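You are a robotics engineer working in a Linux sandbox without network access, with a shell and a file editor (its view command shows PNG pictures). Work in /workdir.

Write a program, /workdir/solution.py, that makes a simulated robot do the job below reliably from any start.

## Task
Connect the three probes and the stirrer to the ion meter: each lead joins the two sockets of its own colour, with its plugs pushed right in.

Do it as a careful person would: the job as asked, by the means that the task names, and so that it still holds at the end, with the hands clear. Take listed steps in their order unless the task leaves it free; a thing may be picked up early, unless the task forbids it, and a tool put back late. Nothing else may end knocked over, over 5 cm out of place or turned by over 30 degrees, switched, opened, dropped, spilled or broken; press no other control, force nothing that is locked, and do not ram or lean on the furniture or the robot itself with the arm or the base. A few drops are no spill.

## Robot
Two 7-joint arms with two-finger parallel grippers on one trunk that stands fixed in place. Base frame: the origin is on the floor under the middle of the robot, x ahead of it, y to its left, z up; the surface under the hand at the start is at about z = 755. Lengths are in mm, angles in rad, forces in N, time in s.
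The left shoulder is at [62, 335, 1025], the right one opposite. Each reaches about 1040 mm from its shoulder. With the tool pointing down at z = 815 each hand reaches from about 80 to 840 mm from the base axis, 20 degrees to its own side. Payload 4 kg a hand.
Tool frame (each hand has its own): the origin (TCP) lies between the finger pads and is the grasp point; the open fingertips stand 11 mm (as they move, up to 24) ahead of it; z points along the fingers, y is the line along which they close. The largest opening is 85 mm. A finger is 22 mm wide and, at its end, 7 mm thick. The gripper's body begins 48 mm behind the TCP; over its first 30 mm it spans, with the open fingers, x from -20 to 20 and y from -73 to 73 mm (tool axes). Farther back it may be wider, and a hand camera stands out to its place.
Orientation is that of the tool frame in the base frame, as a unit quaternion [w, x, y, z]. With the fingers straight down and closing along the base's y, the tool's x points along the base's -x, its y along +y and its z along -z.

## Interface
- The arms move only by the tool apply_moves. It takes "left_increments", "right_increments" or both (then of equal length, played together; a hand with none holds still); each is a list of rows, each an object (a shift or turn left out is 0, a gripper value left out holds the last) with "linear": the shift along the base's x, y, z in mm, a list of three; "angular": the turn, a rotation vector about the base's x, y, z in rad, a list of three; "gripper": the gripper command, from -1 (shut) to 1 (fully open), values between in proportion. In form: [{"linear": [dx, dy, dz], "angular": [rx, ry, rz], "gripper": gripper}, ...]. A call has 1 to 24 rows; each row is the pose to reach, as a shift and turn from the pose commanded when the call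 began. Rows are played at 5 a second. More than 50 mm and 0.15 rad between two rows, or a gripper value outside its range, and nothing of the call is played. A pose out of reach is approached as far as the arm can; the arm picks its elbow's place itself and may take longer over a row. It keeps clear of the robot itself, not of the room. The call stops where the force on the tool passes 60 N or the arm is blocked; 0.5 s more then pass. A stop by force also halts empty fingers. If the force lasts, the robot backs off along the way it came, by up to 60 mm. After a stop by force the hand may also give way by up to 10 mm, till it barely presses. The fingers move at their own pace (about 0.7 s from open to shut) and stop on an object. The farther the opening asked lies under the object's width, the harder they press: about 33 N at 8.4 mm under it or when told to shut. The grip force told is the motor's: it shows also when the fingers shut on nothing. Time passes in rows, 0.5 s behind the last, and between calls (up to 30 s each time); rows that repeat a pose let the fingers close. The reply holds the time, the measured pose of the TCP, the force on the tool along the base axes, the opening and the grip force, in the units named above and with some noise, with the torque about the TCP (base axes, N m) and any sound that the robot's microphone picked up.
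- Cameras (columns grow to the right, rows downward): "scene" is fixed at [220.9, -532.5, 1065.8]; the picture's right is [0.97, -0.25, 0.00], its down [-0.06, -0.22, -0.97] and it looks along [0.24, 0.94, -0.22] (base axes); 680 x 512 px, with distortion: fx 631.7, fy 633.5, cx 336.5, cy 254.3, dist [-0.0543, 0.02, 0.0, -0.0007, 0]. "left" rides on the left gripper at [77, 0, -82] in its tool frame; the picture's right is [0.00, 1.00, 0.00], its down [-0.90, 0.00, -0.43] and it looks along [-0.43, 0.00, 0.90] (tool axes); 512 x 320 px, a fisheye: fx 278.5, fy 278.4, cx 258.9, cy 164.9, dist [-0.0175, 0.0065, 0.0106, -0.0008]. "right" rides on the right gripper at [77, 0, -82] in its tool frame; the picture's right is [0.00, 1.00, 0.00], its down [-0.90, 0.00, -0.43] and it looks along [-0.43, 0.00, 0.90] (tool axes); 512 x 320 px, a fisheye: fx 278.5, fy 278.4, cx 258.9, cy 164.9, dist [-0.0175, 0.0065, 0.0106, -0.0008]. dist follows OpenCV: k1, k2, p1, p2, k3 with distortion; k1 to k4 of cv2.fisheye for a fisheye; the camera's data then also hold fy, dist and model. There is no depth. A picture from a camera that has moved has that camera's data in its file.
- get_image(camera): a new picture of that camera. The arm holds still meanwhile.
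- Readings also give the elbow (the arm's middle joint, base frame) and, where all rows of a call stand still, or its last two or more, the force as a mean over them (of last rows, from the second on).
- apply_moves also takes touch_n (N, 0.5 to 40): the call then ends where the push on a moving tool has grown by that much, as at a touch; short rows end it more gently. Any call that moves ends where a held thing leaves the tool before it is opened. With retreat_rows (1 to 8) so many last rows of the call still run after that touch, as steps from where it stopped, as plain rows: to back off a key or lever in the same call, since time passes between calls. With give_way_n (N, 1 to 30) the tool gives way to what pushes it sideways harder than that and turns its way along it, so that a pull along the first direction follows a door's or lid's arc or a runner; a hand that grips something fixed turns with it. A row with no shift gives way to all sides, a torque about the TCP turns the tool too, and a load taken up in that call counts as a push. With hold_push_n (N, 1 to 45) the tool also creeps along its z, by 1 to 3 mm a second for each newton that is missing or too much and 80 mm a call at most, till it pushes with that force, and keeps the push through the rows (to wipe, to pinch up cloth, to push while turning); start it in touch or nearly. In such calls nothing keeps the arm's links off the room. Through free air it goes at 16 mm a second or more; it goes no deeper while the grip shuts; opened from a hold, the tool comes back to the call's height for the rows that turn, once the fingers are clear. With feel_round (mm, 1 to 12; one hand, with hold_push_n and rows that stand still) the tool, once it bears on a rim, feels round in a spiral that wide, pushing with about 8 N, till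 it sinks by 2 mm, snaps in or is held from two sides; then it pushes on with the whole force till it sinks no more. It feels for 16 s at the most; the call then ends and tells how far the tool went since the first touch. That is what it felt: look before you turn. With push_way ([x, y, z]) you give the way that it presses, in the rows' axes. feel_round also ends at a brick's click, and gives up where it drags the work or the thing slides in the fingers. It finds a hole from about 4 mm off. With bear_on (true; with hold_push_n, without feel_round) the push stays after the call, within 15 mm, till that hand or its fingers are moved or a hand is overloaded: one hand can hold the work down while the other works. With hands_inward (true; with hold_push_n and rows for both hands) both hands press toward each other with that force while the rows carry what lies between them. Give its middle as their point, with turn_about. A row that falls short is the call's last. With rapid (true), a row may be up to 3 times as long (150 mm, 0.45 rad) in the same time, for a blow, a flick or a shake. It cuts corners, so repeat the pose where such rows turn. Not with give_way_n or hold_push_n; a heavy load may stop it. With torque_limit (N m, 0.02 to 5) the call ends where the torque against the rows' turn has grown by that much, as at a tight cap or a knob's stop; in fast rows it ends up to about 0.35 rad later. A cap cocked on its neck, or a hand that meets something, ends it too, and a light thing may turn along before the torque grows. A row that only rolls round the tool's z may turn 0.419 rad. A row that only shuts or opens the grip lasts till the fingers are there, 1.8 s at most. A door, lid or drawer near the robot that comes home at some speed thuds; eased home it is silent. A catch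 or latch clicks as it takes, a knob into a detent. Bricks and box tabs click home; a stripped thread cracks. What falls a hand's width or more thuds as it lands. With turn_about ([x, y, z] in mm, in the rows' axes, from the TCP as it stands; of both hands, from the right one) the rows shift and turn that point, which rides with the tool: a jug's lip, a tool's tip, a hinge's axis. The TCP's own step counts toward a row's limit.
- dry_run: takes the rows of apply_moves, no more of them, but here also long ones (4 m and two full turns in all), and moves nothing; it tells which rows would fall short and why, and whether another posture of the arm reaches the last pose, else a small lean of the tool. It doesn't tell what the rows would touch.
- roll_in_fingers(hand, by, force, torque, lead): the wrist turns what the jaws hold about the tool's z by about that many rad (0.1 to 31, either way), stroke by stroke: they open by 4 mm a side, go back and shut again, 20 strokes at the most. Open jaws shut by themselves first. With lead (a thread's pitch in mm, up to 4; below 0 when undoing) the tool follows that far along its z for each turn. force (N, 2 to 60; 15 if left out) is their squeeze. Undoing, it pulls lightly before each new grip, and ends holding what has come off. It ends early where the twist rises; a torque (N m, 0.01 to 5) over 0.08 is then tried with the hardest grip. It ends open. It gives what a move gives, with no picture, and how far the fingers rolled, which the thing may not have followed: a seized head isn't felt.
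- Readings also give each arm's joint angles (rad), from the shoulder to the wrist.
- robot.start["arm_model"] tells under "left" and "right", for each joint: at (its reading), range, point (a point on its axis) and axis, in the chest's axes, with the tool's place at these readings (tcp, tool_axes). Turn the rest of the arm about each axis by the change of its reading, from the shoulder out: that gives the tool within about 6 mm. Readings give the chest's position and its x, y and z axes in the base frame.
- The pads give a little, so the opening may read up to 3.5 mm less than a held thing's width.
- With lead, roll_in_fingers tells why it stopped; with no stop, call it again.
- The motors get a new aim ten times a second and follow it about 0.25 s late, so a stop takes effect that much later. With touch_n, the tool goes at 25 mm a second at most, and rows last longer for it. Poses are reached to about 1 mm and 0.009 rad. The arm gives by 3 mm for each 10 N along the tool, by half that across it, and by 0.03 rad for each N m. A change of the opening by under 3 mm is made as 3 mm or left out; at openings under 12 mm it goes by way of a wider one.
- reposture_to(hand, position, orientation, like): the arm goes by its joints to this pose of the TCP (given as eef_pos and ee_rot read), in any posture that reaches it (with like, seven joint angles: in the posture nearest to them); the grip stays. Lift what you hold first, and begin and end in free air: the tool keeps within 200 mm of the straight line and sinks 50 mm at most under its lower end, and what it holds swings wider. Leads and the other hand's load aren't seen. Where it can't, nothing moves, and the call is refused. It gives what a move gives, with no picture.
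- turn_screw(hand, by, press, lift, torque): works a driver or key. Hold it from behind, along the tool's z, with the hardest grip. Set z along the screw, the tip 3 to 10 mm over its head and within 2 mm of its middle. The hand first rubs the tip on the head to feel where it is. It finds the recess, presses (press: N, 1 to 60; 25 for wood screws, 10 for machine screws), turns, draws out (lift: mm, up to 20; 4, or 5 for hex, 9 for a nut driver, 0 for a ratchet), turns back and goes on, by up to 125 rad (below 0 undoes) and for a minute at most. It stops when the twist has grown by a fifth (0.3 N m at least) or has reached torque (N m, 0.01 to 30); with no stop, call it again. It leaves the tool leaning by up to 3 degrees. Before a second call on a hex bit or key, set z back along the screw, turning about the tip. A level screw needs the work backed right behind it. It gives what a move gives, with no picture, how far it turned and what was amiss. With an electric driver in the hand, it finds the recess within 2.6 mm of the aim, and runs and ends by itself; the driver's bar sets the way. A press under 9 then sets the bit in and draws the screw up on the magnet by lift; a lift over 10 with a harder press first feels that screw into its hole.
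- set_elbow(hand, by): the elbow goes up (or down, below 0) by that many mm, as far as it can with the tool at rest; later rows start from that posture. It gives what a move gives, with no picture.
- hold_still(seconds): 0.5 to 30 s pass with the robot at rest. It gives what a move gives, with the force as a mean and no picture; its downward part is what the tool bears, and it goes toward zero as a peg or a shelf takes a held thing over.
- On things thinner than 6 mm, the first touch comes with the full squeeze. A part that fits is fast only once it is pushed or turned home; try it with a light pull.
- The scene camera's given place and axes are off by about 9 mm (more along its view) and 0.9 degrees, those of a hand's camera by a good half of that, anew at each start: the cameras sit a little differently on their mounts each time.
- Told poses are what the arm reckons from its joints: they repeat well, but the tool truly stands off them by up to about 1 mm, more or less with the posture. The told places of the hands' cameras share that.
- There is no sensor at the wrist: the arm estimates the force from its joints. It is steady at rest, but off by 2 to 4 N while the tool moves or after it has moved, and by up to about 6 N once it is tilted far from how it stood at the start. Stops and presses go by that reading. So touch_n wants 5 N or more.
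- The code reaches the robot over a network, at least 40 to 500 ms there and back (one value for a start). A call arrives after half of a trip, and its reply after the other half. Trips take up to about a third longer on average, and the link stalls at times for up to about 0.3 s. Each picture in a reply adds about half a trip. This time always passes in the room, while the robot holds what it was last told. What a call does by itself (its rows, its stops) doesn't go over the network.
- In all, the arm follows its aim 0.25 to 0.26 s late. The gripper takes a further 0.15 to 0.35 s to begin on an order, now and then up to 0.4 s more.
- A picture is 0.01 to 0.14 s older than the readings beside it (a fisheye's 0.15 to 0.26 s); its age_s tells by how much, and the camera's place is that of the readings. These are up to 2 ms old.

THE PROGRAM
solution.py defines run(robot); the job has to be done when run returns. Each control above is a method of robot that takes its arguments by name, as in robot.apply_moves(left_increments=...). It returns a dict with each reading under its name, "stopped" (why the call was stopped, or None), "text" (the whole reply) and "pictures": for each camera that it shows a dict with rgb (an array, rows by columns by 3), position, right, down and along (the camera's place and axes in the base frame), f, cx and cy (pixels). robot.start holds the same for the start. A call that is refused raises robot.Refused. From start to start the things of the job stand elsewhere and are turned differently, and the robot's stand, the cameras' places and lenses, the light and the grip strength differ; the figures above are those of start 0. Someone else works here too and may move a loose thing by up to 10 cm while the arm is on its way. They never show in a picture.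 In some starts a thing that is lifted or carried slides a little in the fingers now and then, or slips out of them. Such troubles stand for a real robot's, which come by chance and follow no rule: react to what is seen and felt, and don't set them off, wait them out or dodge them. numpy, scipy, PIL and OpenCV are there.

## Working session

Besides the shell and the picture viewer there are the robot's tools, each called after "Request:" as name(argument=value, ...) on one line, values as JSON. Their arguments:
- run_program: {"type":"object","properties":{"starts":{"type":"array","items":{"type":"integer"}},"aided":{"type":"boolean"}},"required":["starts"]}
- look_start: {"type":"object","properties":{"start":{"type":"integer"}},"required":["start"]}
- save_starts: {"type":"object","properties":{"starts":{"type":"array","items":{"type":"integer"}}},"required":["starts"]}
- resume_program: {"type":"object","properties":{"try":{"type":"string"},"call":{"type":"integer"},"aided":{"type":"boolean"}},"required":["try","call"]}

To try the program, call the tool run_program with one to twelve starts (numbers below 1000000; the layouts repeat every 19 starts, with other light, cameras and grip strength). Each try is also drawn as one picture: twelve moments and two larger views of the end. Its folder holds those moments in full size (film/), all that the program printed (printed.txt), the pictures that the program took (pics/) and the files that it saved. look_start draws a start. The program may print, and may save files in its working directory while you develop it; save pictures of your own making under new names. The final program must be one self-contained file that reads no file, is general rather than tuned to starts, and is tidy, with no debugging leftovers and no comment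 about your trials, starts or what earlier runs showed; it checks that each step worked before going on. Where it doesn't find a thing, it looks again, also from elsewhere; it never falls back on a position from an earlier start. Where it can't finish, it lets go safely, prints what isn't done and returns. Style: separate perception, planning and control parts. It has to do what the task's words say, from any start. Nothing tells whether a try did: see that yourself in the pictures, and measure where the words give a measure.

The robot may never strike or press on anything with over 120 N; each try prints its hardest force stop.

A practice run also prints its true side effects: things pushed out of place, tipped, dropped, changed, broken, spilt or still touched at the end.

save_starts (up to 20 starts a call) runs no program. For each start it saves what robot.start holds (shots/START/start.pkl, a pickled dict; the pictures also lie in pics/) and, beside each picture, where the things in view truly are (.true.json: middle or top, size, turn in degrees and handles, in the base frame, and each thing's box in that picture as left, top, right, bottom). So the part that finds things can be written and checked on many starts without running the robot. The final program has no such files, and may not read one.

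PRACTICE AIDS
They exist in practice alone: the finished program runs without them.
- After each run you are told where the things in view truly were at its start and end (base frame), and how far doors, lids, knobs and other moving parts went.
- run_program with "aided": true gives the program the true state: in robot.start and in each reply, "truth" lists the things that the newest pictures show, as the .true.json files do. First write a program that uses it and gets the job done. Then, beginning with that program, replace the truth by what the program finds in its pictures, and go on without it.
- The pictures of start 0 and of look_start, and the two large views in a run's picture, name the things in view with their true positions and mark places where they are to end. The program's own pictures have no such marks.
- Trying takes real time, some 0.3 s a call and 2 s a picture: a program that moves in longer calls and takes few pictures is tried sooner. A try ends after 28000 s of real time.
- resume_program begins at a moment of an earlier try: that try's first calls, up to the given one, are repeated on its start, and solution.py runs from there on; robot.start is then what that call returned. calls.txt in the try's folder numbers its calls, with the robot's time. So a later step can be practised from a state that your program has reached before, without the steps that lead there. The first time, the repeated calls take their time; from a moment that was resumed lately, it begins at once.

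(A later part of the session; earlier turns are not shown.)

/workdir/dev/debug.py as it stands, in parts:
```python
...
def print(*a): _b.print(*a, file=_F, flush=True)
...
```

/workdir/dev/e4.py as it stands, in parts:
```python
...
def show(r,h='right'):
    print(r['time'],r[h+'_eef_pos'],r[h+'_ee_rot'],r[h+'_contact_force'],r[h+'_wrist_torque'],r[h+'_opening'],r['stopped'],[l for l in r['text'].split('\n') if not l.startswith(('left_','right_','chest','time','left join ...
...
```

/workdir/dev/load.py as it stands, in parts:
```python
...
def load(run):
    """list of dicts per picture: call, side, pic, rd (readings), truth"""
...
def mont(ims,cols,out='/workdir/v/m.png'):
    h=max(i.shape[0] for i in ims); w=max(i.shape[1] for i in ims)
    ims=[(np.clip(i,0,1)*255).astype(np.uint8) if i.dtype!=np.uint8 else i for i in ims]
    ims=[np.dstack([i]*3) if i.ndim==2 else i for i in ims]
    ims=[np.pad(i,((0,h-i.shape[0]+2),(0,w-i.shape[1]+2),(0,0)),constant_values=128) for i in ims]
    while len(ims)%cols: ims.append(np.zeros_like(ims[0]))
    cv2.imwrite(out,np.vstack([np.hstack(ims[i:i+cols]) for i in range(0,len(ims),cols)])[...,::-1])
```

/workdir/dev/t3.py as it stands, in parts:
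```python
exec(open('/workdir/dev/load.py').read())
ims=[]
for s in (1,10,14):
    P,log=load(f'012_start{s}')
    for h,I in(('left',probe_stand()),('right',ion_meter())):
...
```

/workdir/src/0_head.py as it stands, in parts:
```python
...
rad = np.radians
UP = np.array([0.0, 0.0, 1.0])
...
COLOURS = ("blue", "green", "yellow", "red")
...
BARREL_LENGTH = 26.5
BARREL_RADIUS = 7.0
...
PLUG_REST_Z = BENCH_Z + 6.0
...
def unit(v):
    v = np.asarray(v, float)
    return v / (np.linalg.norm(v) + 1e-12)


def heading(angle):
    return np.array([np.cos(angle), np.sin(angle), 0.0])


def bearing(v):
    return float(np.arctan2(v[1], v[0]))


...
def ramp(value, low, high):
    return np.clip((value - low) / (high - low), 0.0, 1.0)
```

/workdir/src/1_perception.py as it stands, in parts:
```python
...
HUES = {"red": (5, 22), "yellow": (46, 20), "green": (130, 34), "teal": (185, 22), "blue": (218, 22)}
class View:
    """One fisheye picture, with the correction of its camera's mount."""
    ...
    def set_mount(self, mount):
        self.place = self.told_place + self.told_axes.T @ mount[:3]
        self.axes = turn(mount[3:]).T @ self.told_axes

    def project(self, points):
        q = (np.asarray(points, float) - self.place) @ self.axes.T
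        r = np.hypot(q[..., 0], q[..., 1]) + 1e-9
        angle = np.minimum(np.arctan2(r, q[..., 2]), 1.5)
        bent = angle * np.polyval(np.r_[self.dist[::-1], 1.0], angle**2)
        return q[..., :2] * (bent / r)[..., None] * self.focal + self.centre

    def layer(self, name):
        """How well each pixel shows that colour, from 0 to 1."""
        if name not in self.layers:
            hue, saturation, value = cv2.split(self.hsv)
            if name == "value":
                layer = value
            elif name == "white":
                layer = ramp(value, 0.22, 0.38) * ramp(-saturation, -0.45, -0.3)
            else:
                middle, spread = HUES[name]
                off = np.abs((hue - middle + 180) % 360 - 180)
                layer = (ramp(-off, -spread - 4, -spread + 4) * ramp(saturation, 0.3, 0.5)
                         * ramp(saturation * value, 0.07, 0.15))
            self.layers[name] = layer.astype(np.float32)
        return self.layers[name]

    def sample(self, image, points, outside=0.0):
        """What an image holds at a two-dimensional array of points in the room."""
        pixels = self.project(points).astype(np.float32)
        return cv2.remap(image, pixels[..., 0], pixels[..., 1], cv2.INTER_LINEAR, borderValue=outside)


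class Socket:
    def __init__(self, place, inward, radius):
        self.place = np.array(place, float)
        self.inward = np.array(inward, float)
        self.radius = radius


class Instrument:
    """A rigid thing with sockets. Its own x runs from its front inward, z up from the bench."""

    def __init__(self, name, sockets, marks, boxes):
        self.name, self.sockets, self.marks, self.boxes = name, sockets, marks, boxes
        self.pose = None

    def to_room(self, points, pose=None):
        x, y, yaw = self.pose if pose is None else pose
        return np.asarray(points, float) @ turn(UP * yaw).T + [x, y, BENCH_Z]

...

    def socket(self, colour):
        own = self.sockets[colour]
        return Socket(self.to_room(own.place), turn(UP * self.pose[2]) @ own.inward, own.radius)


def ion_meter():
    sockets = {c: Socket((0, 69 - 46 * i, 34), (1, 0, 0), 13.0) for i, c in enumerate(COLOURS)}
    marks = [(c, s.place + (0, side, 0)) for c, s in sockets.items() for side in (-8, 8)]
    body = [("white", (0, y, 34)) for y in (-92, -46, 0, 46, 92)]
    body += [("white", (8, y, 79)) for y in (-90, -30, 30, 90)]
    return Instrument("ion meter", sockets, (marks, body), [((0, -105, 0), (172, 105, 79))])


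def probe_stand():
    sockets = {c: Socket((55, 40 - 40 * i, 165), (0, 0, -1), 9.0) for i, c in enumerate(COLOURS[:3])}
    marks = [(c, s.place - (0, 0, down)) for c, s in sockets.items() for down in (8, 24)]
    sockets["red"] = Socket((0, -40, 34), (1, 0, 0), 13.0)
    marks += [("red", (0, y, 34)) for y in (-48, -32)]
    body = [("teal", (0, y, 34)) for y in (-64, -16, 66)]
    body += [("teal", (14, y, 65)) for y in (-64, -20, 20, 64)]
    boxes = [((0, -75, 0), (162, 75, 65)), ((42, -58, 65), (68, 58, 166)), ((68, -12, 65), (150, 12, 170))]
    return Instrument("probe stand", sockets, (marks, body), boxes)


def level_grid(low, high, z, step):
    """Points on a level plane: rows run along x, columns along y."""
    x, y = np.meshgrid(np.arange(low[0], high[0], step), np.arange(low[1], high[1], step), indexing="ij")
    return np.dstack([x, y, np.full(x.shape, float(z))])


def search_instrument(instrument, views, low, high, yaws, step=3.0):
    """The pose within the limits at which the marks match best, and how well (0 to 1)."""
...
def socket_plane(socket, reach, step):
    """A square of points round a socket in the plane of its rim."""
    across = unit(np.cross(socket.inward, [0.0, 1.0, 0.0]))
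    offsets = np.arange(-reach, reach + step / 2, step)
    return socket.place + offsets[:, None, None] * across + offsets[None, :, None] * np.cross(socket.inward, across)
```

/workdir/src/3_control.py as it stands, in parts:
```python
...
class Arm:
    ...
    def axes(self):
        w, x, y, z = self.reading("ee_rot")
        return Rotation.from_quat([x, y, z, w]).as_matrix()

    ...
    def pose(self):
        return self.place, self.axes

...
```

View /workdir/v/m.png

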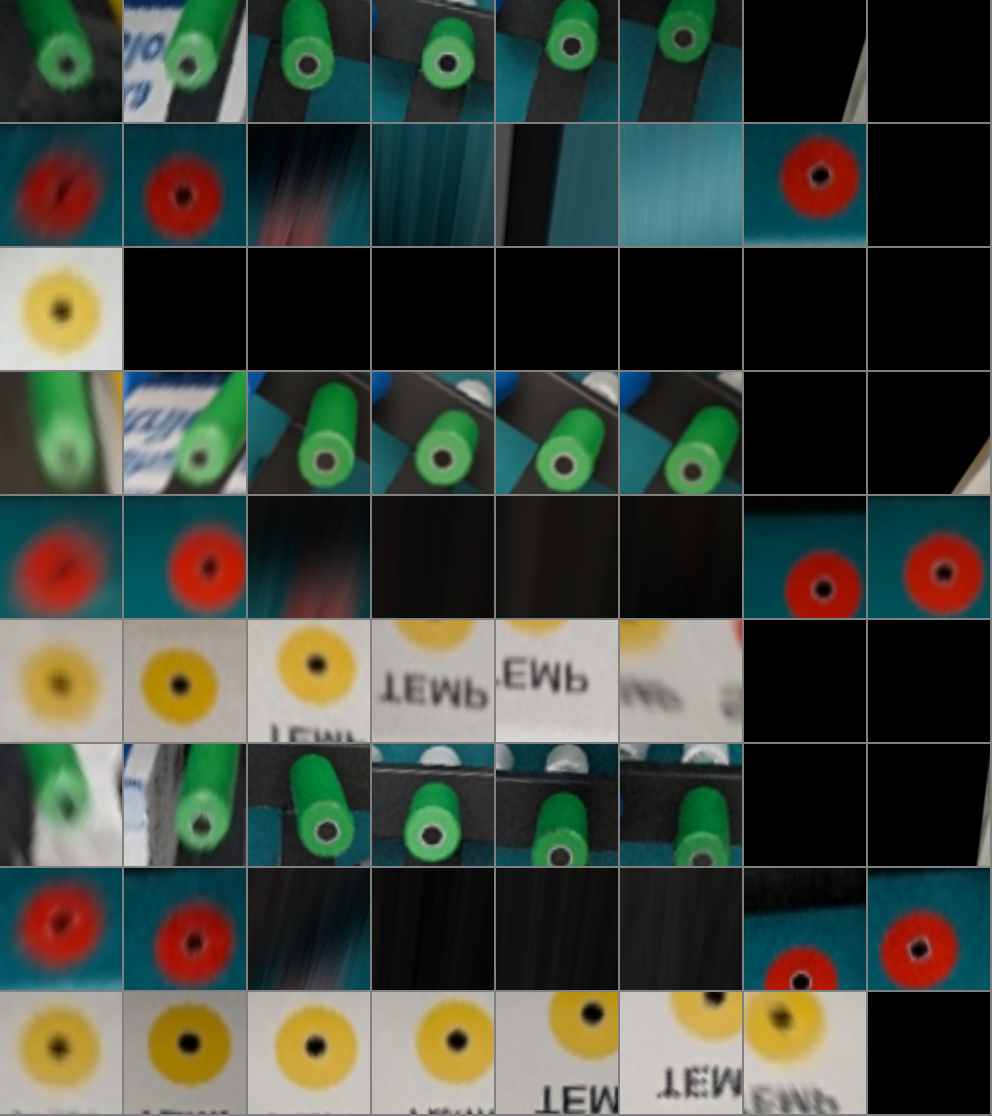

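```bash
cd /workdir; tail -22 runs/012_start1/debug.txt | cut -c1-160 | head -9; python - <<'EOF'
exec(open('/workdir/dev/load.py').read())
P,log=load('012_start1')
for n in range(50,56):
    name,kw,rep=log[n]; print(n,name,kw.get('hand'),np.array(kw.get('position',[])),np.round(kw.get('like',[]),2).tolist(),rep.get('right_joint angles'),rep.get('left_joint angles'),rep.get('left_elbow'))
EOF
cat >> src/1_perception.py <<'EOF'
def ring_kernel(inner, outer, step):
    offsets = np.arange(-12, 12 + step / 2, step)
    radius = np.hypot(*np.meshgrid(offsets, offsets))
    kernel = ((radius >= inner) & (radius <= outer)).astype(np.float32)
    return kernel / kernel.sum()


def find_hole(view, socket, colour, reach):
    """The pixel of an empty socket's hole within reach of where it is expected, or None."""
    sight = socket.place - view.place
    if unit(sight) @ socket.inward < 0.2 or unit(sight) @ socket.inward / np.linalg.norm(sight) < 1 / 650:
        return None
    step = 0.4
    plane = socket_plane(socket, reach + 12, step)
    value, coloured = view.sample(view.layer("value"), plane), view.sample(view.layer(colour), plane)
    ring = ring_kernel(5.2, socket.radius - 2.0, step)
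    around = cv2.filter2D(value, -1, ring)
    darkness = 1 - cv2.filter2D(value, -1, ring_kernel(0, 1.8, step)) / (around + 0.02)
    ringed = cv2.filter2D(coloured, -1, ring)
    match = (darkness * ramp(ringed, 0.7, 0.95))[30:-30, 30:-30]
    if match.max() < 0.22:
        return None
    cell = np.array(np.unravel_index(np.argmax(match), match.shape)) + 30
    level = 0.88 * around[tuple(cell)]
    cells = np.moveaxis(np.indices(value.shape), 0, -1)
    for _ in range(3):
        weights = np.maximum(level - value, 0) * ramp(-np.linalg.norm(cells - cell, axis=2) * step, -5.2, -4.2)
        cell = np.tensordot(weights, cells, 2) / weights.sum()
    return view.project(plane[0, 0] + cell[0] * (plane[1, 0] - plane[0, 0]) + cell[1] * (plane[0, 1] - plane[0, 0]))


EOF
cat > dev/t4.py <<'EOF'
exec(open('/workdir/dev/load.py').read())
ims=[]
for s in (1,3,8,10,14,17):
    P,log=load(f'012_start{s}')
    for h in('left','right'):
        V=[View(p['pic'],np.zeros(6)) for p in P if p['side']==h]
        if len(V)<4: continue
        Is=[probe_stand(),ion_meter()]
        for I in Is: I.pose,q=search_instrument(I,V[:2],(380,-250),(850,600),rad(np.arange(-51,52,3)))
        pts={(k,c):I.socket(c) for k,I in enumerate(Is) for c in COLOURS}; mount=np.zeros(6)
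        for reach in (35,12):
            obs=[(v,key,uv) for v in V for key,so in pts.items() if (uv:=find_hole(v,so,key[1],reach)) is not None]
            keys=[k for k in pts if sum(o[1]==k for o in obs)>=2]; obs=[o for o in obs if o[1] in keys]
            P0=np.array([pts[k].place for k in keys])
            def res(x):
                for v in V: v.set_mount(x[:6])
                Q=x[6:].reshape(-1,3)
                return np.concatenate([(v.project(Q[keys.index(k)])-uv)/.4 for v,k,uv in obs]+[x[:3]/4,x[3:6]/.008,(Q-P0).ravel()/20])
            r=least_squares(res,np.r_[mount,P0.ravel()],loss='soft_l1',x_scale='jac'); res(r.x); mount=r.x[:6]
            for k,q in zip(keys,r.x[6:].reshape(-1,3)): pts[k].place=q
        e=np.linalg.norm(r.fun[:2*len(obs)].reshape(-1,2),axis=1)*.4; sd=np.sqrt(np.diag(np.linalg.inv(r.jac.T@r.jac)))
        print(s,h,len(obs),'mount',mount[:3],np.degrees(mount[3:]),'sd',sd[:3],'res med %.2f max %.1f'%(np.median(e),e.max()))
        g=lambda k,c:pts[k,c].place
        if h=='left':
            y=unit((g(0,'blue')-g(0,'yellow'))*[1,1,0]); Rm=np.array([np.cross(y,UP),y,UP]); o=np.mean([g(0,c) for c in COLOURS[:3]],0)*[1,1,0]
            print('     ',[(Rm@(g(0,c)-o)).round(1).tolist() for c in COLOURS if (0,c) in keys])
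        else:
            y=unit((g(1,'blue')-g(1,'red'))*[1,1,0]); Rm=np.array([np.cross(y,UP),y,UP]); o=np.mean([g(1,c) for c in COLOURS],0)*[1,1,0]
            print('     ',[(Rm@(g(1,c)-o)).round(1).tolist() for c in COLOURS])
EOF
sed -i 's/Socket((55, 40 - 40 \* i, 165), (0, 0, -1), 9.0)/Socket((55, 40 - 40 * i, 165), (0, 0, -1), 8.8)/' src/1_perception.py; time python dev/t4.py
```

```text
Traceback (most recent call last):
  File "solution.py", line 448, in run
    try: _run(_P)
         ~~~~^^^^
  File "solution.py", line 408, in run
    L.travel(P([380,450,1080],90))
    ~~~~~~~~^^^^^^^^^^^^^^^^^^^^^^
  File "solution.py", line 376, in travel
    self.readings.update(self.robot.reposture_to(
50 reposture_to left [405.4 159.4 887.4] [1.19, 0.5, 0.14, 2.29, -1.9, -0.81, -0.49] [1.101, -0.079, 0.667, 1.81, 0.051, 1.393, 2.173] [1.192, 0.501, 0.143, 2.295, -1.897, -0.805, -0.492] [139.9, 143.0, 1393.0]
51 apply_moves None [] [] [1.101, -0.079, 0.667, 1.81, 0.051, 1.393, 2.173] [1.192, 0.501, 0.143, 2.295, -1.897, -0.805, -0.492] [140.1, 144.0, 1393.8]
52 get_image None [] [] None None None
53 reposture_to left [429.9 172.2 936.2] [1.05, 0.19, 0.28, 2.5, -1.3, -0.5, -0.86] [1.1, -0.079, 0.667, 1.81, 0.051, 1.393, 2.173] [1.0, 0.195, 0.218, 2.496, -1.316, -0.518, -0.85] [108.9, 262.8, 1437.0]
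54 reposture_to left [ 471.7  227.2 1006.1] [0.2, -0.03, 0.0, 2.5, 0.23, -0.23, -1.87] [1.1, -0.079, 0.667, 1.81, 0.051, 1.393, 2.173] [0.468, -0.04, 0.253, 2.512, 0.154, -0.232, -1.796] [49.1, 341.8, 1445.1]
55 reposture_to left [-316.5   92.8  781.1] [-1.69, -1.57, 2.7, 2.5, -2.21, 1.23, 3.02] None None None
1 left 18 mount [-3.6 -3.6 -4.2] [-0.2  0.3 -0.4] sd [0.6 0.6 1.7] res med 0.18 max 0.5
      [[-0.0, 39.8, 919.0], [0.0, 0.0, 918.8], [-0.0, -39.8, 918.9], [-52.0, -40.1, 784.1]]
3 left 19 mount [-0.3 -4.1 -5. ] [0.  0.4 0.1] sd [0.6 1.  1.7] res med 0.05 max 0.1
      [[0.0, 39.8, 920.0], [-0.0, -0.0, 919.9], [0.0, -39.8, 920.0], [-54.5, -40.1, 788.0]]
3 right 18 mount [ 0.2 -0.8 -8.8] [-0.  -0.2 -0.1] sd [1.  1.2 2.3] res med 0.06 max 0.1
      [[-0.1, 68.6, 789.0], [0.1, 23.0, 788.6], [0.1, -22.8, 788.5], [-0.1, -68.7, 788.5]]
8 left 21 mount [-3.2 -1.3 10. ] [ 0.2  0.7 -0.4] sd [0.4 0.3 0.9] res med 0.18 max 0.4
      [[0.0, 39.9, 919.7], [-0.0, 0.1, 919.6], [0.0, -39.9, 919.4]]
8 right 16 mount [-1.4 -0.9  0.3] [-0.3 -0.2  0. ] sd [1.3 1.3 2. ] res med 0.10 max 0.2
      [[-0.2, 69.0, 787.7], [0.3, 23.1, 787.3], [0.2, -23.0, 787.8], [-0.2, -69.1, 788.3]]
10 left 13 mount [0.9 0.5 5.5] [-0.   0.2 -0. ] sd [1.  0.8 1.7] res med 0.05 max 0.1
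      [[0.0, 40.1, 919.1], [-0.0, 0.1, 919.0], [0.0, -40.1, 918.8], [-55.9, -39.4, 789.2]]
10 right 18 mount [ 3.6 -7.1 -7.3] [ 0.2  0.1 -0.3] sd [0.8 1.4 2.5] res med 0.07 max 0.1
      [[0.1, 68.5, 784.8], [-0.1, 22.8, 785.2], [-0.0, -22.8, 785.4], [0.1, -68.4, 785.4]]
14 left 18 mount [1.2 4.3 7.7] [0.4 0.6 0.2] sd [1.  0.8 1.5] res med 0.25 max 0.6
      [[0.2, 39.8, 920.1], [-0.3, 0.0, 921.2], [0.2, -39.8, 920.5], [-52.4, -40.0, 784.9]]
14 right 26 mount [-4.3 -1.4  2.8] [ 0.4  0.2 -0.7] sd [0.5 0.6 1.1] res med 0.14 max 0.2
      [[0.1, 69.4, 788.9], [-0.1, 23.1, 789.0], [-0.0, -23.1, 788.9], [0.1, -69.4, 788.6]]
17 left 18 mount [-3.9  2.1 -8.2] [ 0.3 -0.5 -0.1] sd [0.5 0.5 1.2] res med 0.25 max 0.6
      [[-0.0, 40.2, 919.6], [0.0, 0.0, 919.3], [-0.0, -40.2, 919.2]]
17 right 22 mount [ 2.4  0.6 -8.7] [-0.3  0.1 -0.4] sd [0.6 1.3 1.5] res med 0.06 max 0.1
      [[0.0, 69.0, 788.0], [-0.1, 23.0, 788.2], [0.0, -23.0, 788.1], [0.0, -69.1, 788.0]]
real	0m10.100s
user	0m10.147s
sys	0m0.296s
```

```bash
cd /workdir; cat >> src/1_perception.py <<'EOF'
def sightings(views, instrument, reach):
    """(view, colour, pixel) of each empty socket that the views show."""
    found = [(view, colour, find_hole(view, instrument.socket(colour), colour, reach))
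             for view in views for colour in instrument.sockets if colour not in instrument.plugged]
    return [sighting for sighting in found if sighting[2] is not None]


def misses(seen, instrument, pose, lift=0.0):
    """How far the lines of sight pass the sockets of an instrument in that pose, in mm."""
    result = [np.zeros(0)]
    for view, colour, pixel in seen:
        place = instrument.to_room(instrument.sockets[colour].place, pose) + UP * lift
        result.append((view.project(place) - pixel) / view.focal * np.linalg.norm(place - view.place))
    return np.concatenate(result)


def calibrate(views, instrument):
    """Fits the camera's mount and the instrument's pose to the views. Gives the mount, or None."""
    unknowns = np.r_[np.zeros(7), instrument.pose]

    def errors(x):
        for view in views:
            view.set_mount(x[:6])
        return np.r_[misses(seen, instrument, x[7:], x[6]) / 0.4, x[:3] / 5, x[3:6] / 0.007, x[6] / 0.7]

    for reach in (35, 12):
        seen = sightings(views, instrument, reach)
        if len({id(view) for view, _, _ in seen}) < 4:
            return None
        unknowns = least_squares(errors, unknowns, loss="soft_l1", x_scale="jac").x
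        worst = np.percentile(np.abs(errors(unknowns)), 80)
        instrument.pose = unknowns[7:]
    return unknowns[:6] if worst < 2.5 else None


def refine_instrument(views, instrument, reach, trust):
    """Corrects the pose by the holes in the views. Gives the colours of the holes that were seen.

    Trust is how far off the pose is expected to be.
    """
    seen = sightings(views, instrument, reach)
    if not seen:
        return set()
    spread = np.array([trust, trust, trust / 120])

    def errors(x):
        return np.r_[misses(seen, instrument, x[:3], x[3]) / 0.25, (x[:3] - instrument.pose) / spread, x[3] / 0.6]

    fit = least_squares(errors, np.r_[instrument.pose, 0.0], x_scale="jac")
    if np.abs(fit.fun[:-4]).max() > 8:
        return set()
    instrument.pose = fit.x[:3]
    return {colour for _, colour, _ in seen}


class Plug:
    """A plug on the bench: the middle of its barrel and the bearing of its pin."""

    def __init__(self, colour, place, yaw):
        self.colour, self.place, self.yaw = colour, place, yaw

    @property
    def face(self):
        return self.place + heading(self.yaw) * BARREL_LENGTH / 2


class BenchMap:
    """The leads as one view shows them, laid out on the bench in cells of a millimetre."""

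    def __init__(self, view, instruments, low, high):
        self.view, self.low = view, np.array(low, float)
        clear = np.ones(view.rgb.shape[:2], np.float32)
        for instrument in instruments:
            for corners in instrument.corners(margin=3.0):
                if np.min((corners - view.place) @ view.axes[2]) > 0:
                    cv2.fillConvexPoly(clear, cv2.convexHull(view.project(corners).astype(np.int32)), 0.0)
        self.clear = clear
        grid = level_grid(low, high, PLUG_REST_Z, 1.0)
        steep = np.linalg.norm(grid - view.place, axis=2) < 1.9 * (view.place[2] - PLUG_REST_Z)
        self.strength = {c: view.sample(view.strength(c) * clear, grid) * steep for c in COLOURS}

    def plugs(self, colour):
        strength = self.strength[colour]
        peak = cv2.dilate(strength, disc(9))
        solid = ((strength > 0.5 * peak) & (peak > 0.13)).astype(np.uint8)
        count, labels = cv2.connectedComponents(cv2.morphologyEx(solid, cv2.MORPH_OPEN, disc(4)))
        found = [self.plug_from(colour, np.argwhere(labels == k)) for k in range(1, count)]
        return [plug for plug in found if plug is not None]

    def plug_from(self, colour, cells):
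        """The plug whose barrel covers these cells, or None if they have another shape."""
        variances, directions = np.linalg.eigh(np.cov(cells.T))
        width, length = np.sqrt(12 * variances)
        if not (9.5 < width < 23 and 19 < length < 38):
            return None
        place = np.r_[self.low + cells.mean(axis=0), PLUG_REST_Z]
        axis = np.r_[directions[:, 1], 0.0]
        along, across = np.meshgrid(np.arange(-44.0, 45), np.arange(-9.0, 10), indexing="ij")
        strip = place + along[..., None] * axis + across[..., None] * np.cross(UP, axis)
        cord = self.view.sample(self.view.layer(colour), strip).max(axis=1)
        light = self.view.sample(self.view.layer("light"), strip)[:, 6:13].max(axis=1)
        end = int(length / 2)
        ahead, behind = light[46 + end:52 + end].mean(), light[37 - end:43 - end].mean()
        lean = (ahead - behind) / (ahead + behind + 0.05) + cord[:14].mean() - cord[-14:].mean()
        if abs(lean) < 0.25:
            return None
        return Plug(colour, place, bearing(axis * np.sign(lean)))


def disc(radius):
    return cv2.getStructuringElement(cv2.MORPH_ELLIPSE, (2 * radius + 1, 2 * radius + 1))


EOF
python - <<'EOF'
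p='src/1_perception.py'; s=open(p).read()
s=s.replace('''            elif name == "white":''','''            elif name == "light":
                layer = value * (1 - saturation)
            elif name == "white":''')
s=s.replace('''    def sample(self''','''    def strength(self, colour):
        """The colour's chroma, which falls off across a blurred edge as the thing's share does."""
        return self.layer(colour) * self.hsv[..., 1] * self.hsv[..., 2]

    def sample(self''')
s=s.replace('''        self.pose = None
''','''        self.pose = None
        self.plugged = set()
''')
s=s.replace('''    def socket(self, colour):''','''    def corners(self, margin):
        """The eight corners of each box that holds a part of it or a plug in it."""
        boxes = list(self.boxes)
        for colour in self.plugged:
            socket = self.sockets[colour]
            ends = socket.place, socket.place - socket.inward * (BARREL_LENGTH + 3)
            across = BARREL_RADIUS * (1 - np.abs(socket.inward))
            boxes.append((np.min(ends, axis=0) - across, np.max(ends, axis=0) + across))
        return [self.to_room([(x, y, z) for x in (low[0] - margin, high[0] + margin)
                              for y in (low[1] - margin, high[1] + margin) for z in (low[2], high[2])])
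                for low, high in boxes]

    def socket(self, colour):''')
s=s.replace('''def level_grid''','''def chromatograph():
    """The tall neighbour of the meter, known by the red switch near its front left corner."""
    switch = [("red", (-3, -25, z)) for z in (48, 54, 60)]
    front = [("white", (0, y, z)) for y, z in ((-7, 54), (-45, 54), (-25, 85), (-25, 24), (-70, 40), (-120, 40))]
    boxes = [((-4, -420, 0), (480, 0, 700)), ((-44, -200, 215), (0, -30, 265))]
    return Instrument("chromatograph", {}, (switch, front), boxes)


def level_grid''')
open(p,'w').write(s)
EOF
cat > dev/t5.py <<'EOF'
exec(open('/workdir/dev/load.py').read())
ims=[]
for s in (3,8,10,14,17):
    P,log=load(f'012_start{s}'); T=[t for t in log[0][2]['truth']]
    for h in('left','right'):
        Ps=[p for p in P if p['side']==h]; V=[View(p['pic'],np.zeros(6)) for p in Ps]
        Is=[probe_stand(),ion_meter()]; yaws=rad(np.arange(-51,52,3))
        for I in Is: I.pose,q=search_instrument(I,V[:2],(380,-250),(850,600),yaws)
        I=Is[h=='right']; m=calibrate(V[2:],I); print(s,h,m[:3],np.degrees(m[3:]),I.pose[:2],np.degrees(I.pose[2]).round(1))
        for v in V: v.set_mount(m)
        J=Is[h!='right']; J.pose,q=search_instrument(J,V[:2],(380,-250),(850,600),yaws)
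        if h=='right':
            C=chromatograph(); C.pose,q=search_instrument(C,V[:2],(380,-300),(800,Is[1].pose[1]-60),[0.]); Is.append(C); print('   chrom',C.pose,round(q,2),[t['centre'] for t in T if 'switch' in t['name']])
        for k in (0,1,-1):
            t0=time.time(); B=BenchMap(V[k],Is,(200,-300),(760,640)); o=[]
            for c in COLOURS:
                for p in B.plugs(c):
                    tt=min([t for t in T if t['name']==c+' lead plug'],key=lambda t:np.linalg.norm(t['centre']-p.place))
                    e=p.face-heading(p.yaw)*14-tt['centre']; o.append(f"{c[0]}{np.degrees(p.yaw):.0f}({e[0]:.1f},{e[1]:.1f},{(np.degrees(p.yaw)-tt['yaw']-45)%90-45:.0f})")
            print('   ',k,' '.join(o))
print(time.time()-t0)
EOF
python dev/t5.py
```

```text
3 left [-0.2 -4.2 -5.4] [-0.   0.4  0.1] [579.5 310.9] -0.8
    0 b-85(-3.1,0.1,5) g-81(-6.0,2.9,14) g87(-1.1,-1.3,2) y-76(-3.3,17.5,12) r-82(-3.5,-0.7,6)
    1 b-88(-2.0,1.5,2) g-84(-5.2,6.0,11) r-84(-2.7,1.3,4)
    -1 
3 right [-0.2 -0.2 -9.9] [ 0.  -0.1 -0.1] [586.5  98.6] -23.0
   chrom [527. -87.   0.] 1.0 [[525.0, -110.0, 809.0]]
    0 g72(-1.4,0.8,-13) r85(-1.1,4.1,-7) r-91(-1.9,1.1,-3) r156(103.6,-114.0,-26)
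    1 g-96(-1.8,0.4,-1) g74(-1.4,2.3,-11) r-89(-1.6,0.7,-1) r153(112.0,-120.9,-29)
    -1 
8 left [-2.8 -1.2  9.2] [ 0.2  0.5 -0.4] [548.7 398.9] -10.2
    0 b84(-0.6,-2.4,-9) b-84(-2.9,-4.1,-2) g83(-1.9,-1.9,-8) g-79(-3.4,-3.0,7) y90(-2.5,-2.3,-4) y-84(-2.3,-3.5,-1) r101(-2.1,-2.6,4) r-85(-2.8,-4.3,4)
    1 b-82(-2.3,-3.2,0) g-82(-3.1,-2.1,4) y-81(-0.5,-1.3,2) r-87(-2.7,-3.4,2)
    -1 b92(-1.1,-0.6,-1) g90(-1.1,-1.0,-1) y88(-1.8,-1.2,-6) r104(-1.1,-0.0,7)
8 right [-1.2 -0.5 -0.6] [-0.2 -0.3  0.2] [506.9 153.9] -1.9
   chrom [476. -33.   0.] 0.98 [[475.0, -60.0, 809.0]]
    0 b-85(-3.0,3.9,-3) r90(-6.6,8.1,-7) r-90(-1.5,3.3,-1)
    1 r-90(-1.5,1.8,-1) r159(94.6,-48.2,-22)
    -1 g-90(-2.8,2.7,-4) r-90(-1.5,1.5,-1)
10 left [0.8 0.4 4.8] [-0.1  0.2  0.1] [689.5 280.9] 31.9
    0 b-73(1.0,0.3,26) b88(-1.1,-1.7,2) y86(-1.2,-2.7,1) r-86(0.6,-0.9,20) r90(-0.2,-2.6,5)
    1 b-76(1.2,-1.1,23) b87(-1.1,-2.0,1) y-84(2.1,12.0,10) r-86(0.9,-3.4,20) r86(-0.3,-2.2,1)
    -1 
10 right [  4.5  -5.7 -12.4] [ 0.2 -0.2  0.3] [691.8  89.1] -5.3
   chrom [ 623. -135.    0.] 1.0 [[625.0, -160.0, 809.0]]
    0 b-90(-2.1,-0.2,9) b73(-1.8,-2.5,-13) g-96(-3.3,-0.1,5) g67(-3.1,-4.7,-12) y61(-1.2,-7.8,-24) r-99(-2.9,-0.5,7) r72(-2.1,-2.8,-13)
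    1 b-96(-2.3,0.1,3) b72(-1.0,0.5,-14) g-115(-5.7,2.8,-14) g66(-2.3,-1.6,-13) r-101(-2.3,0.5,5) r70(-1.2,0.8,-15)
    -1 r-104(0.1,0.5,2) r-38(189.1,-27.8,-22)
14 left [1.6 4.7 8. ] [0.6 0.5 0.3] [647.8 259.3] 2.0
    0 b101(-4.6,-1.2,8) g89(-5.6,-1.1,1) r-78(-6.7,7.2,5) r92(-5.1,-1.5,3)
    1 b98(-3.2,-2.3,5) b-73(-3.3,8.0,1) g-80(-4.0,8.3,12) y71(-3.4,-0.9,1) r-79(-3.0,3.9,4) r88(-3.2,-1.5,-1)
    -1 
14 right [-3.7 -2.2  3.9] [ 0.2  0.  -0.7] [600.1  61.8] -8.2
   chrom [ 581. -138.    0.] 1.0 [[575.0, -160.0, 809.0]]
    0 b91(-0.1,-0.4,-2) b-71(-0.1,-1.4,3) g-93(0.3,-0.5,-1) g78(0.9,1.4,-10) r-82(-0.1,-1.0,1) r79(1.2,1.9,-10) r152(117.1,-91.4,-35)
    1 b89(-0.1,-0.0,-4) b-69(-0.3,-2.2,5) g-90(0.4,-0.8,2) g75(0.9,1.3,-13) y-88(-0.4,-0.9,-0) r-84(-0.5,-1.3,-1) r78(1.3,1.7,-11)
    -1 b-77(-0.4,0.8,-3) g-92(0.2,2.0,-0) r-86(-0.3,1.9,-3)
17 left [-4.6  1.9 -8.2] [ 0.2 -0.3 -0. ] [510.9 345.2] -2.4
    0 b92(2.1,1.3,-1) b-86(0.4,1.2,1) g-81(-0.1,2.3,10) g88(2.1,1.8,-1) y92(1.9,-0.3,-1) y-87(0.6,2.0,-0) r-88(-0.6,1.2,3) r86(1.4,-0.1,-3)
    1 b-88(2.1,1.6,-1) g-85(0.9,1.4,6) r-88(0.8,1.1,3)
    -1 y91(-0.0,0.4,-2) r89(1.1,0.5,-0)
17 right [ 2.1  1.3 -9.1] [-0.2  0.1 -0.4] [499.3 123.9] -7.2
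   chrom [476. -87.   0.] 0.98 [[475.0, -110.0, 809.0]]
    0 g77(-1.4,0.7,-12) y90(-0.8,1.9,-3) y-84(-1.1,-0.5,3) r-90(-2.0,0.2,1) r85(-0.6,3.4,-4) r147(111.7,-60.2,-32)
    1 r82(-1.2,2.5,-7) r149(118.2,-67.8,-30)
    -1 g-93(-0.4,-0.3,-2) y-87(-0.2,-0.7,0) r-93(-0.7,-0.1,-2) r154(115.2,-60.6,-25)
0.14519953727722168
```

```bash
cd /workdir; cat > dev/t6.py <<'EOF'
exec(open('/workdir/dev/load.py').read())
ims=[]
for s,h,k in ((3,'right',0),(10,'right',-1),(8,'right',-1),(14,'left',0)):
    P,log=load(f'012_start{s}'); v=View([p for p in P if p['side']==h][k]['pic'],np.zeros(6))
    ims.append(v.rgb); ims.append(np.dstack([v.strength('red')+v.strength('yellow'),v.strength('green')+v.strength('yellow'),v.strength('blue')])*2)
mont(ims,2)
EOF
python dev/t6.py
```

```text
(no output)
```

View /workdir/v/m.png

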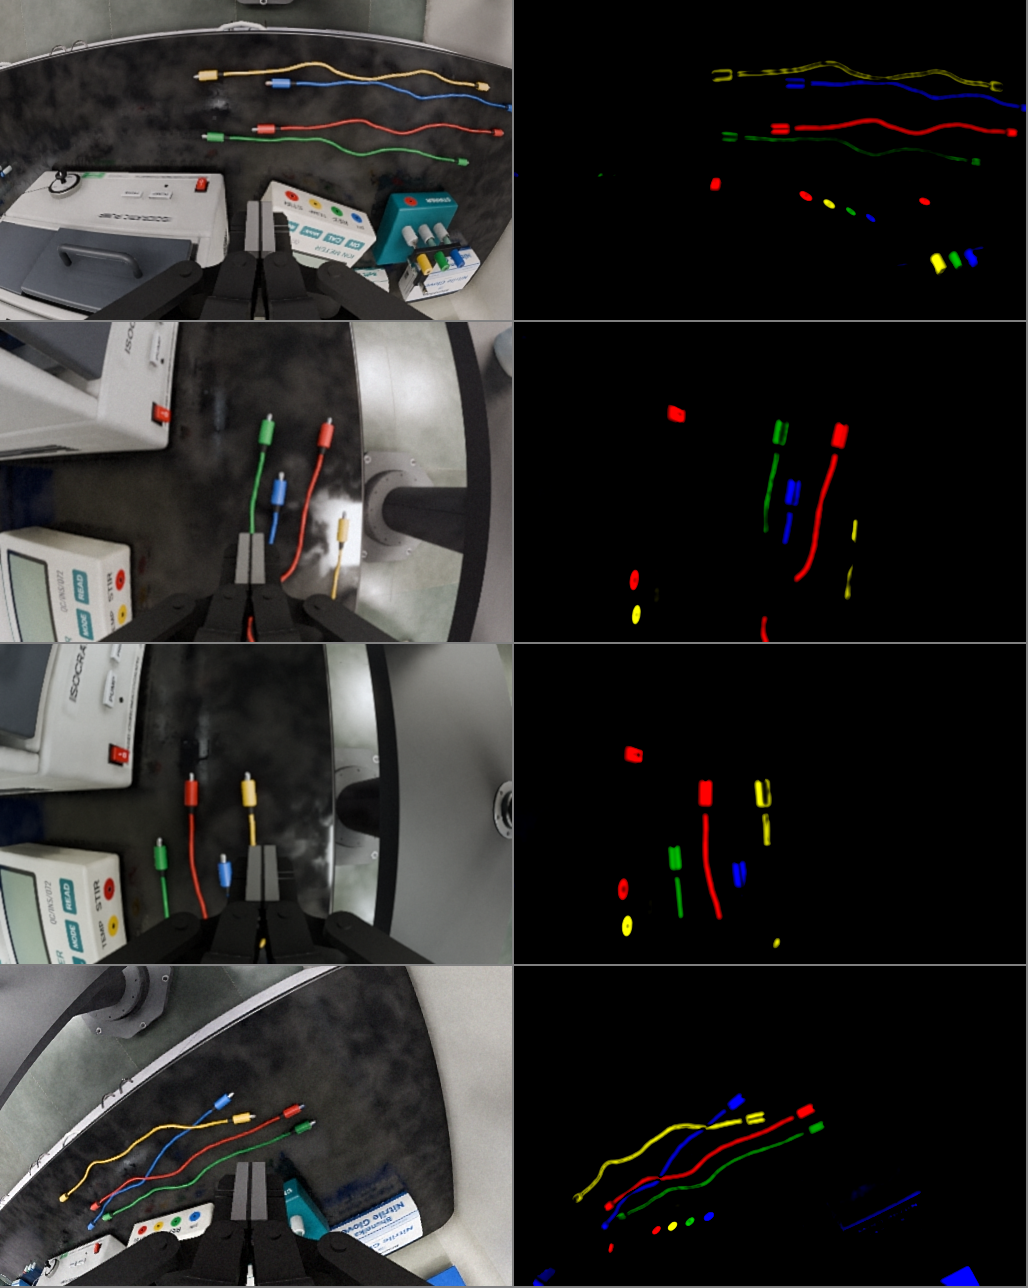

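```bash
cd /workdir; python - <<'EOF'
p='src/1_perception.py'; s=open(p).read()
old=s[s.index("    def layer(self"):s.index("    def sample(self")]
new='''    def layer(self, name):
        """How well each pixel shows that colour, from 0 to 1."""
        if name not in self.layers:
            hue, saturation, value = cv2.split(self.hsv)
            if name == "value":
                layer = value
            elif name == "white":
                layer = ramp(value, 0.22, 0.38) * ramp(-saturation, -0.45, -0.3)
            else:
                layer = ramp(self.chroma(name), 0.07, 0.15) * ramp(saturation, 0.2, 0.35)
            self.layers[name] = layer.astype(np.float32)
        return self.layers[name]

    def chroma(self, colour):
        """How much of that hue each pixel holds; gloss and blur leave this in proportion."""
        hue, saturation, value = cv2.split(self.hsv)
        middle, spread = HUES[colour]
        off = np.abs((hue - middle + 180) % 360 - 180)
        return ramp(spread - off, -4, 4) * ramp(saturation, 0.1, 0.18) * saturation * value

    def cover(self, instruments):
        """A picture that is 0 where the instruments stand, and 1 elsewhere."""
        clear = np.ones(self.rgb.shape[:2], np.float32)
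        shares = np.linspace(0, 1, 12)[:, None, None, None]
        for corners in (corners for instrument in instruments for corners in instrument.corners(margin=3.0)):
            points = (corners[:, None] * shares + corners[None] * (1 - shares)).reshape(-1, 3)
            points = points[(points - self.place) @ self.axes[2] > 0.35 * np.linalg.norm(points - self.place, axis=1)]
            if len(points) > 2:
                cv2.fillConvexPoly(clear, cv2.convexHull(self.project(points).astype(np.int32)), 0.0)
        return clear

'''
s=s.replace(old,new)
old=s[s.index("class BenchMap"):s.index("def disc(")]
new='''class BenchMap:
    """The leads as one view shows them, laid out on the bench in cells of a millimetre."""

    def __init__(self, view, instruments):
        reach = 1.3 * (view.place[2] - PLUG_REST_Z)
        self.view, self.low = view, np.floor(view.place[:2] - reach)
        grid = level_grid(self.low, self.low + 2 * reach, PLUG_REST_Z, 1.0)
        steep = np.linalg.norm(grid[..., :2] - view.place[:2], axis=2) < reach
        clear = view.cover(instruments)
        chroma = view.sample(np.dstack([view.chroma(c) * clear for c in COLOURS]), grid) * steep[..., None]
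        self.solid = {}
        for colour, layer in zip(COLOURS, cv2.split(chroma)):
            peak = cv2.dilate(layer, disc(9))
            self.solid[colour] = ((layer > 0.42 * peak) & (peak > 0.13)).astype(np.uint8)

    def plugs(self, colour):
        solid = cv2.morphologyEx(self.solid[colour], cv2.MORPH_CLOSE, disc(2))
        count, labels = cv2.connectedComponents(cv2.morphologyEx(solid, cv2.MORPH_OPEN, disc(4)))
        found = [self.plug_from(colour, np.argwhere(labels == k)) for k in range(1, count)]
        return [plug for plug in found if plug is not None]

    def plug_from(self, colour, cells):
        """The plug whose barrel covers these cells, or None if they have another shape."""
        place = np.r_[self.low + cells.mean(axis=0), PLUG_REST_Z]
        stretch = BARREL_RADIUS * (place - self.view.place)[:2] / (self.view.place[2] - PLUG_REST_Z)
        variances, directions = np.linalg.eigh(np.cov(cells.T) - np.outer(stretch, stretch) / 3.5)
        width, length = np.sqrt(12 * np.maximum(variances, 0))
        if not (9 < width < 19 and 20 < length < 34):
            return None
        axis = np.r_[directions[:, 1], 0.0]
        along, across = np.meshgrid(np.arange(-44.0, 45), np.arange(-9.0, 10), indexing="ij")
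        strip = place + along[..., None] * axis + across[..., None] * np.cross(UP, axis)
        cord = self.view.sample(self.view.layer(colour), strip).max(axis=1)
        light = self.view.sample(self.view.layer("value"), strip)[:, 7:12].mean(axis=1)
        ahead, behind = light[61:66].mean(), light[23:28].mean()
        lean = (ahead - behind) / (ahead + behind + 0.05) + 0.5 * (cord[:14].mean() - cord[-14:].mean())
        if abs(lean) < 0.2:
            return None
        return Plug(colour, place, bearing(axis * np.sign(lean)))

    def cords(self, colours):
        """Points on the leads of these colours."""
        cells = np.argwhere(np.any([self.solid[c] for c in colours], axis=0))
        return np.c_[cells + self.low, np.full(len(cells), PLUG_REST_Z)]


'''
s=s.replace(old,new)
open(p,'w').write(s)
EOF
sed -i 's/BenchMap(V\[k\],Is,(200,-300),(760,640))/BenchMap(V[k],Is)/' dev/t5.py; python dev/t5.py | grep -v "^[0-9]"
```

```text
    0 b-89(-2.5,-0.3,1) b89(-0.2,1.1,-1) g88(-0.8,0.3,3) y89(-0.4,0.4,-3) r93(-0.2,1.0,1) r-87(-3.0,-0.4,1)
    1 b-90(-1.5,0.6,-0) g84(-0.1,1.5,-1) r-87(-2.0,1.0,1)
    -1 
   chrom [527. -87.   0.] 1.0 [[525.0, -110.0, 809.0]]
    0 b-90(-1.5,0.4,0) g-96(-2.2,-0.8,-1) g82(-0.8,2.7,-3) y-88(-1.5,-0.9,-0) r-90(-1.5,-0.1,-2)
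    1 g-96(-2.0,-0.8,-1) r-87(-1.5,0.3,1)
    -1 b-89(-0.5,1.5,1) g-95(-0.6,-0.0,-0) y-81(-0.2,0.3,7)
    0 b82(-0.6,-2.3,-11) b-84(-2.8,-4.3,-2) g89(-1.6,-1.2,-2) g-81(-3.6,-3.3,5) y90(-2.7,-1.6,-4) r100(-2.2,-2.1,3) r-87(-2.9,-4.0,2)
    1 b-83(-2.6,-3.3,-1) g-88(-3.1,-3.0,-2) y-81(-2.0,-1.9,2) r-89(-2.6,-3.5,0)
    -1 b86(-1.2,-0.7,-7) g89(-1.4,-0.5,-2) y87(-1.9,-0.9,-7) r101(-1.5,-0.3,4)
   chrom [476. -33.   0.] 0.98 [[475.0, -60.0, 809.0]]
    0 b-84(-2.9,2.4,-2) g-91(-3.0,3.0,-5) y-87(-1.7,2.2,-4) r104(-6.7,4.1,7) r-93(-1.7,3.2,-4)
    1 g-90(-2.9,1.8,-4) r-92(-1.4,1.4,-3)
    -1 b-92(-1.6,0.7,-10) g-87(-2.8,2.1,-1) y-85(-1.1,1.4,-2) r-92(-1.1,1.5,-3)
    0 b88(-0.7,-1.9,2) g76(-0.2,-2.1,-3) y85(-0.7,-1.3,-0) r87(-0.1,-2.5,2)
    1 b86(-0.7,-1.8,0) g79(-0.1,-2.0,0) r86(-0.2,-2.3,1)
    -1 
   chrom [ 623. -135.    0.] 1.0 [[625.0, -160.0, 809.0]]
    0 b-95(-2.2,-0.6,4) b79(-1.5,-2.0,-7) g-95(-2.9,-1.1,6) g73(-2.4,-3.2,-6) r-103(-2.8,-0.8,3)
    1 b-100(-2.2,-0.1,-1) g-99(-3.2,-0.9,2) y-94(-1.3,0.9,0) r-104(-2.3,-0.0,2) r77(-1.2,0.5,-8)
    -1 b-100(0.2,0.9,-1) g-98(-0.4,-0.1,3) r-104(-0.1,-0.0,2)
    0 b100(-4.9,-0.7,7) g88(-5.6,-0.5,0) y72(-5.2,0.1,2) r88(-5.2,-1.0,-1)
    1 b98(-3.0,-2.2,5) g89(-4.1,-0.6,1) y71(-3.4,-1.1,1) r90(-3.5,-1.3,1)
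    -1 y70(0.9,-3.3,-0)
   chrom [ 581. -138.    0.] 1.0 [[575.0, -160.0, 809.0]]
    0 b98(-0.2,1.0,5) b-77(-0.1,-1.3,-3) g-93(0.4,-0.9,-1) y-90(-0.5,-1.6,-2) r-84(-0.3,-0.9,-1) r88(1.6,1.9,-1)
    1 b97(0.0,0.9,4) b-76(0.0,-2.9,-2) g-92(0.5,-1.4,0) y-88(-0.4,-1.6,0) y69(1.5,0.8,-1) r-86(-0.5,-1.3,-3)
    -1 b-77(-0.2,0.5,-3) g-94(0.1,1.7,-2) y-94(-0.1,-0.1,-6) r-83(-0.4,1.9,-0)
    0 b91(2.0,1.7,-2) b-85(0.4,1.3,2) g-88(-0.1,0.7,3) g88(2.1,2.1,-1) y94(1.8,0.2,1) r-91(-0.7,1.6,0) r90(1.5,0.3,1)
    1 b-86(2.1,1.3,1) g-91(1.0,0.9,-0) r-91(1.0,1.3,0)
    -1 y93(0.0,0.5,-0) r90(1.0,0.6,1)
   chrom [476. -87.   0.] 0.98 [[475.0, -110.0, 809.0]]
    0 b-86(-1.5,0.4,1) g-92(-1.6,0.1,-1) y91(-0.8,2.6,-2) y-86(-1.3,-0.8,1) r-91(-1.9,0.2,-0) r89(-0.8,3.2,0)
    1 g-90(-1.2,0.4,1) r-86(-1.1,3.7,5)
    -1 g-91(-0.3,0.7,-0) y-86(-0.2,-1.3,1) r-92(-0.7,-0.5,-1)
```

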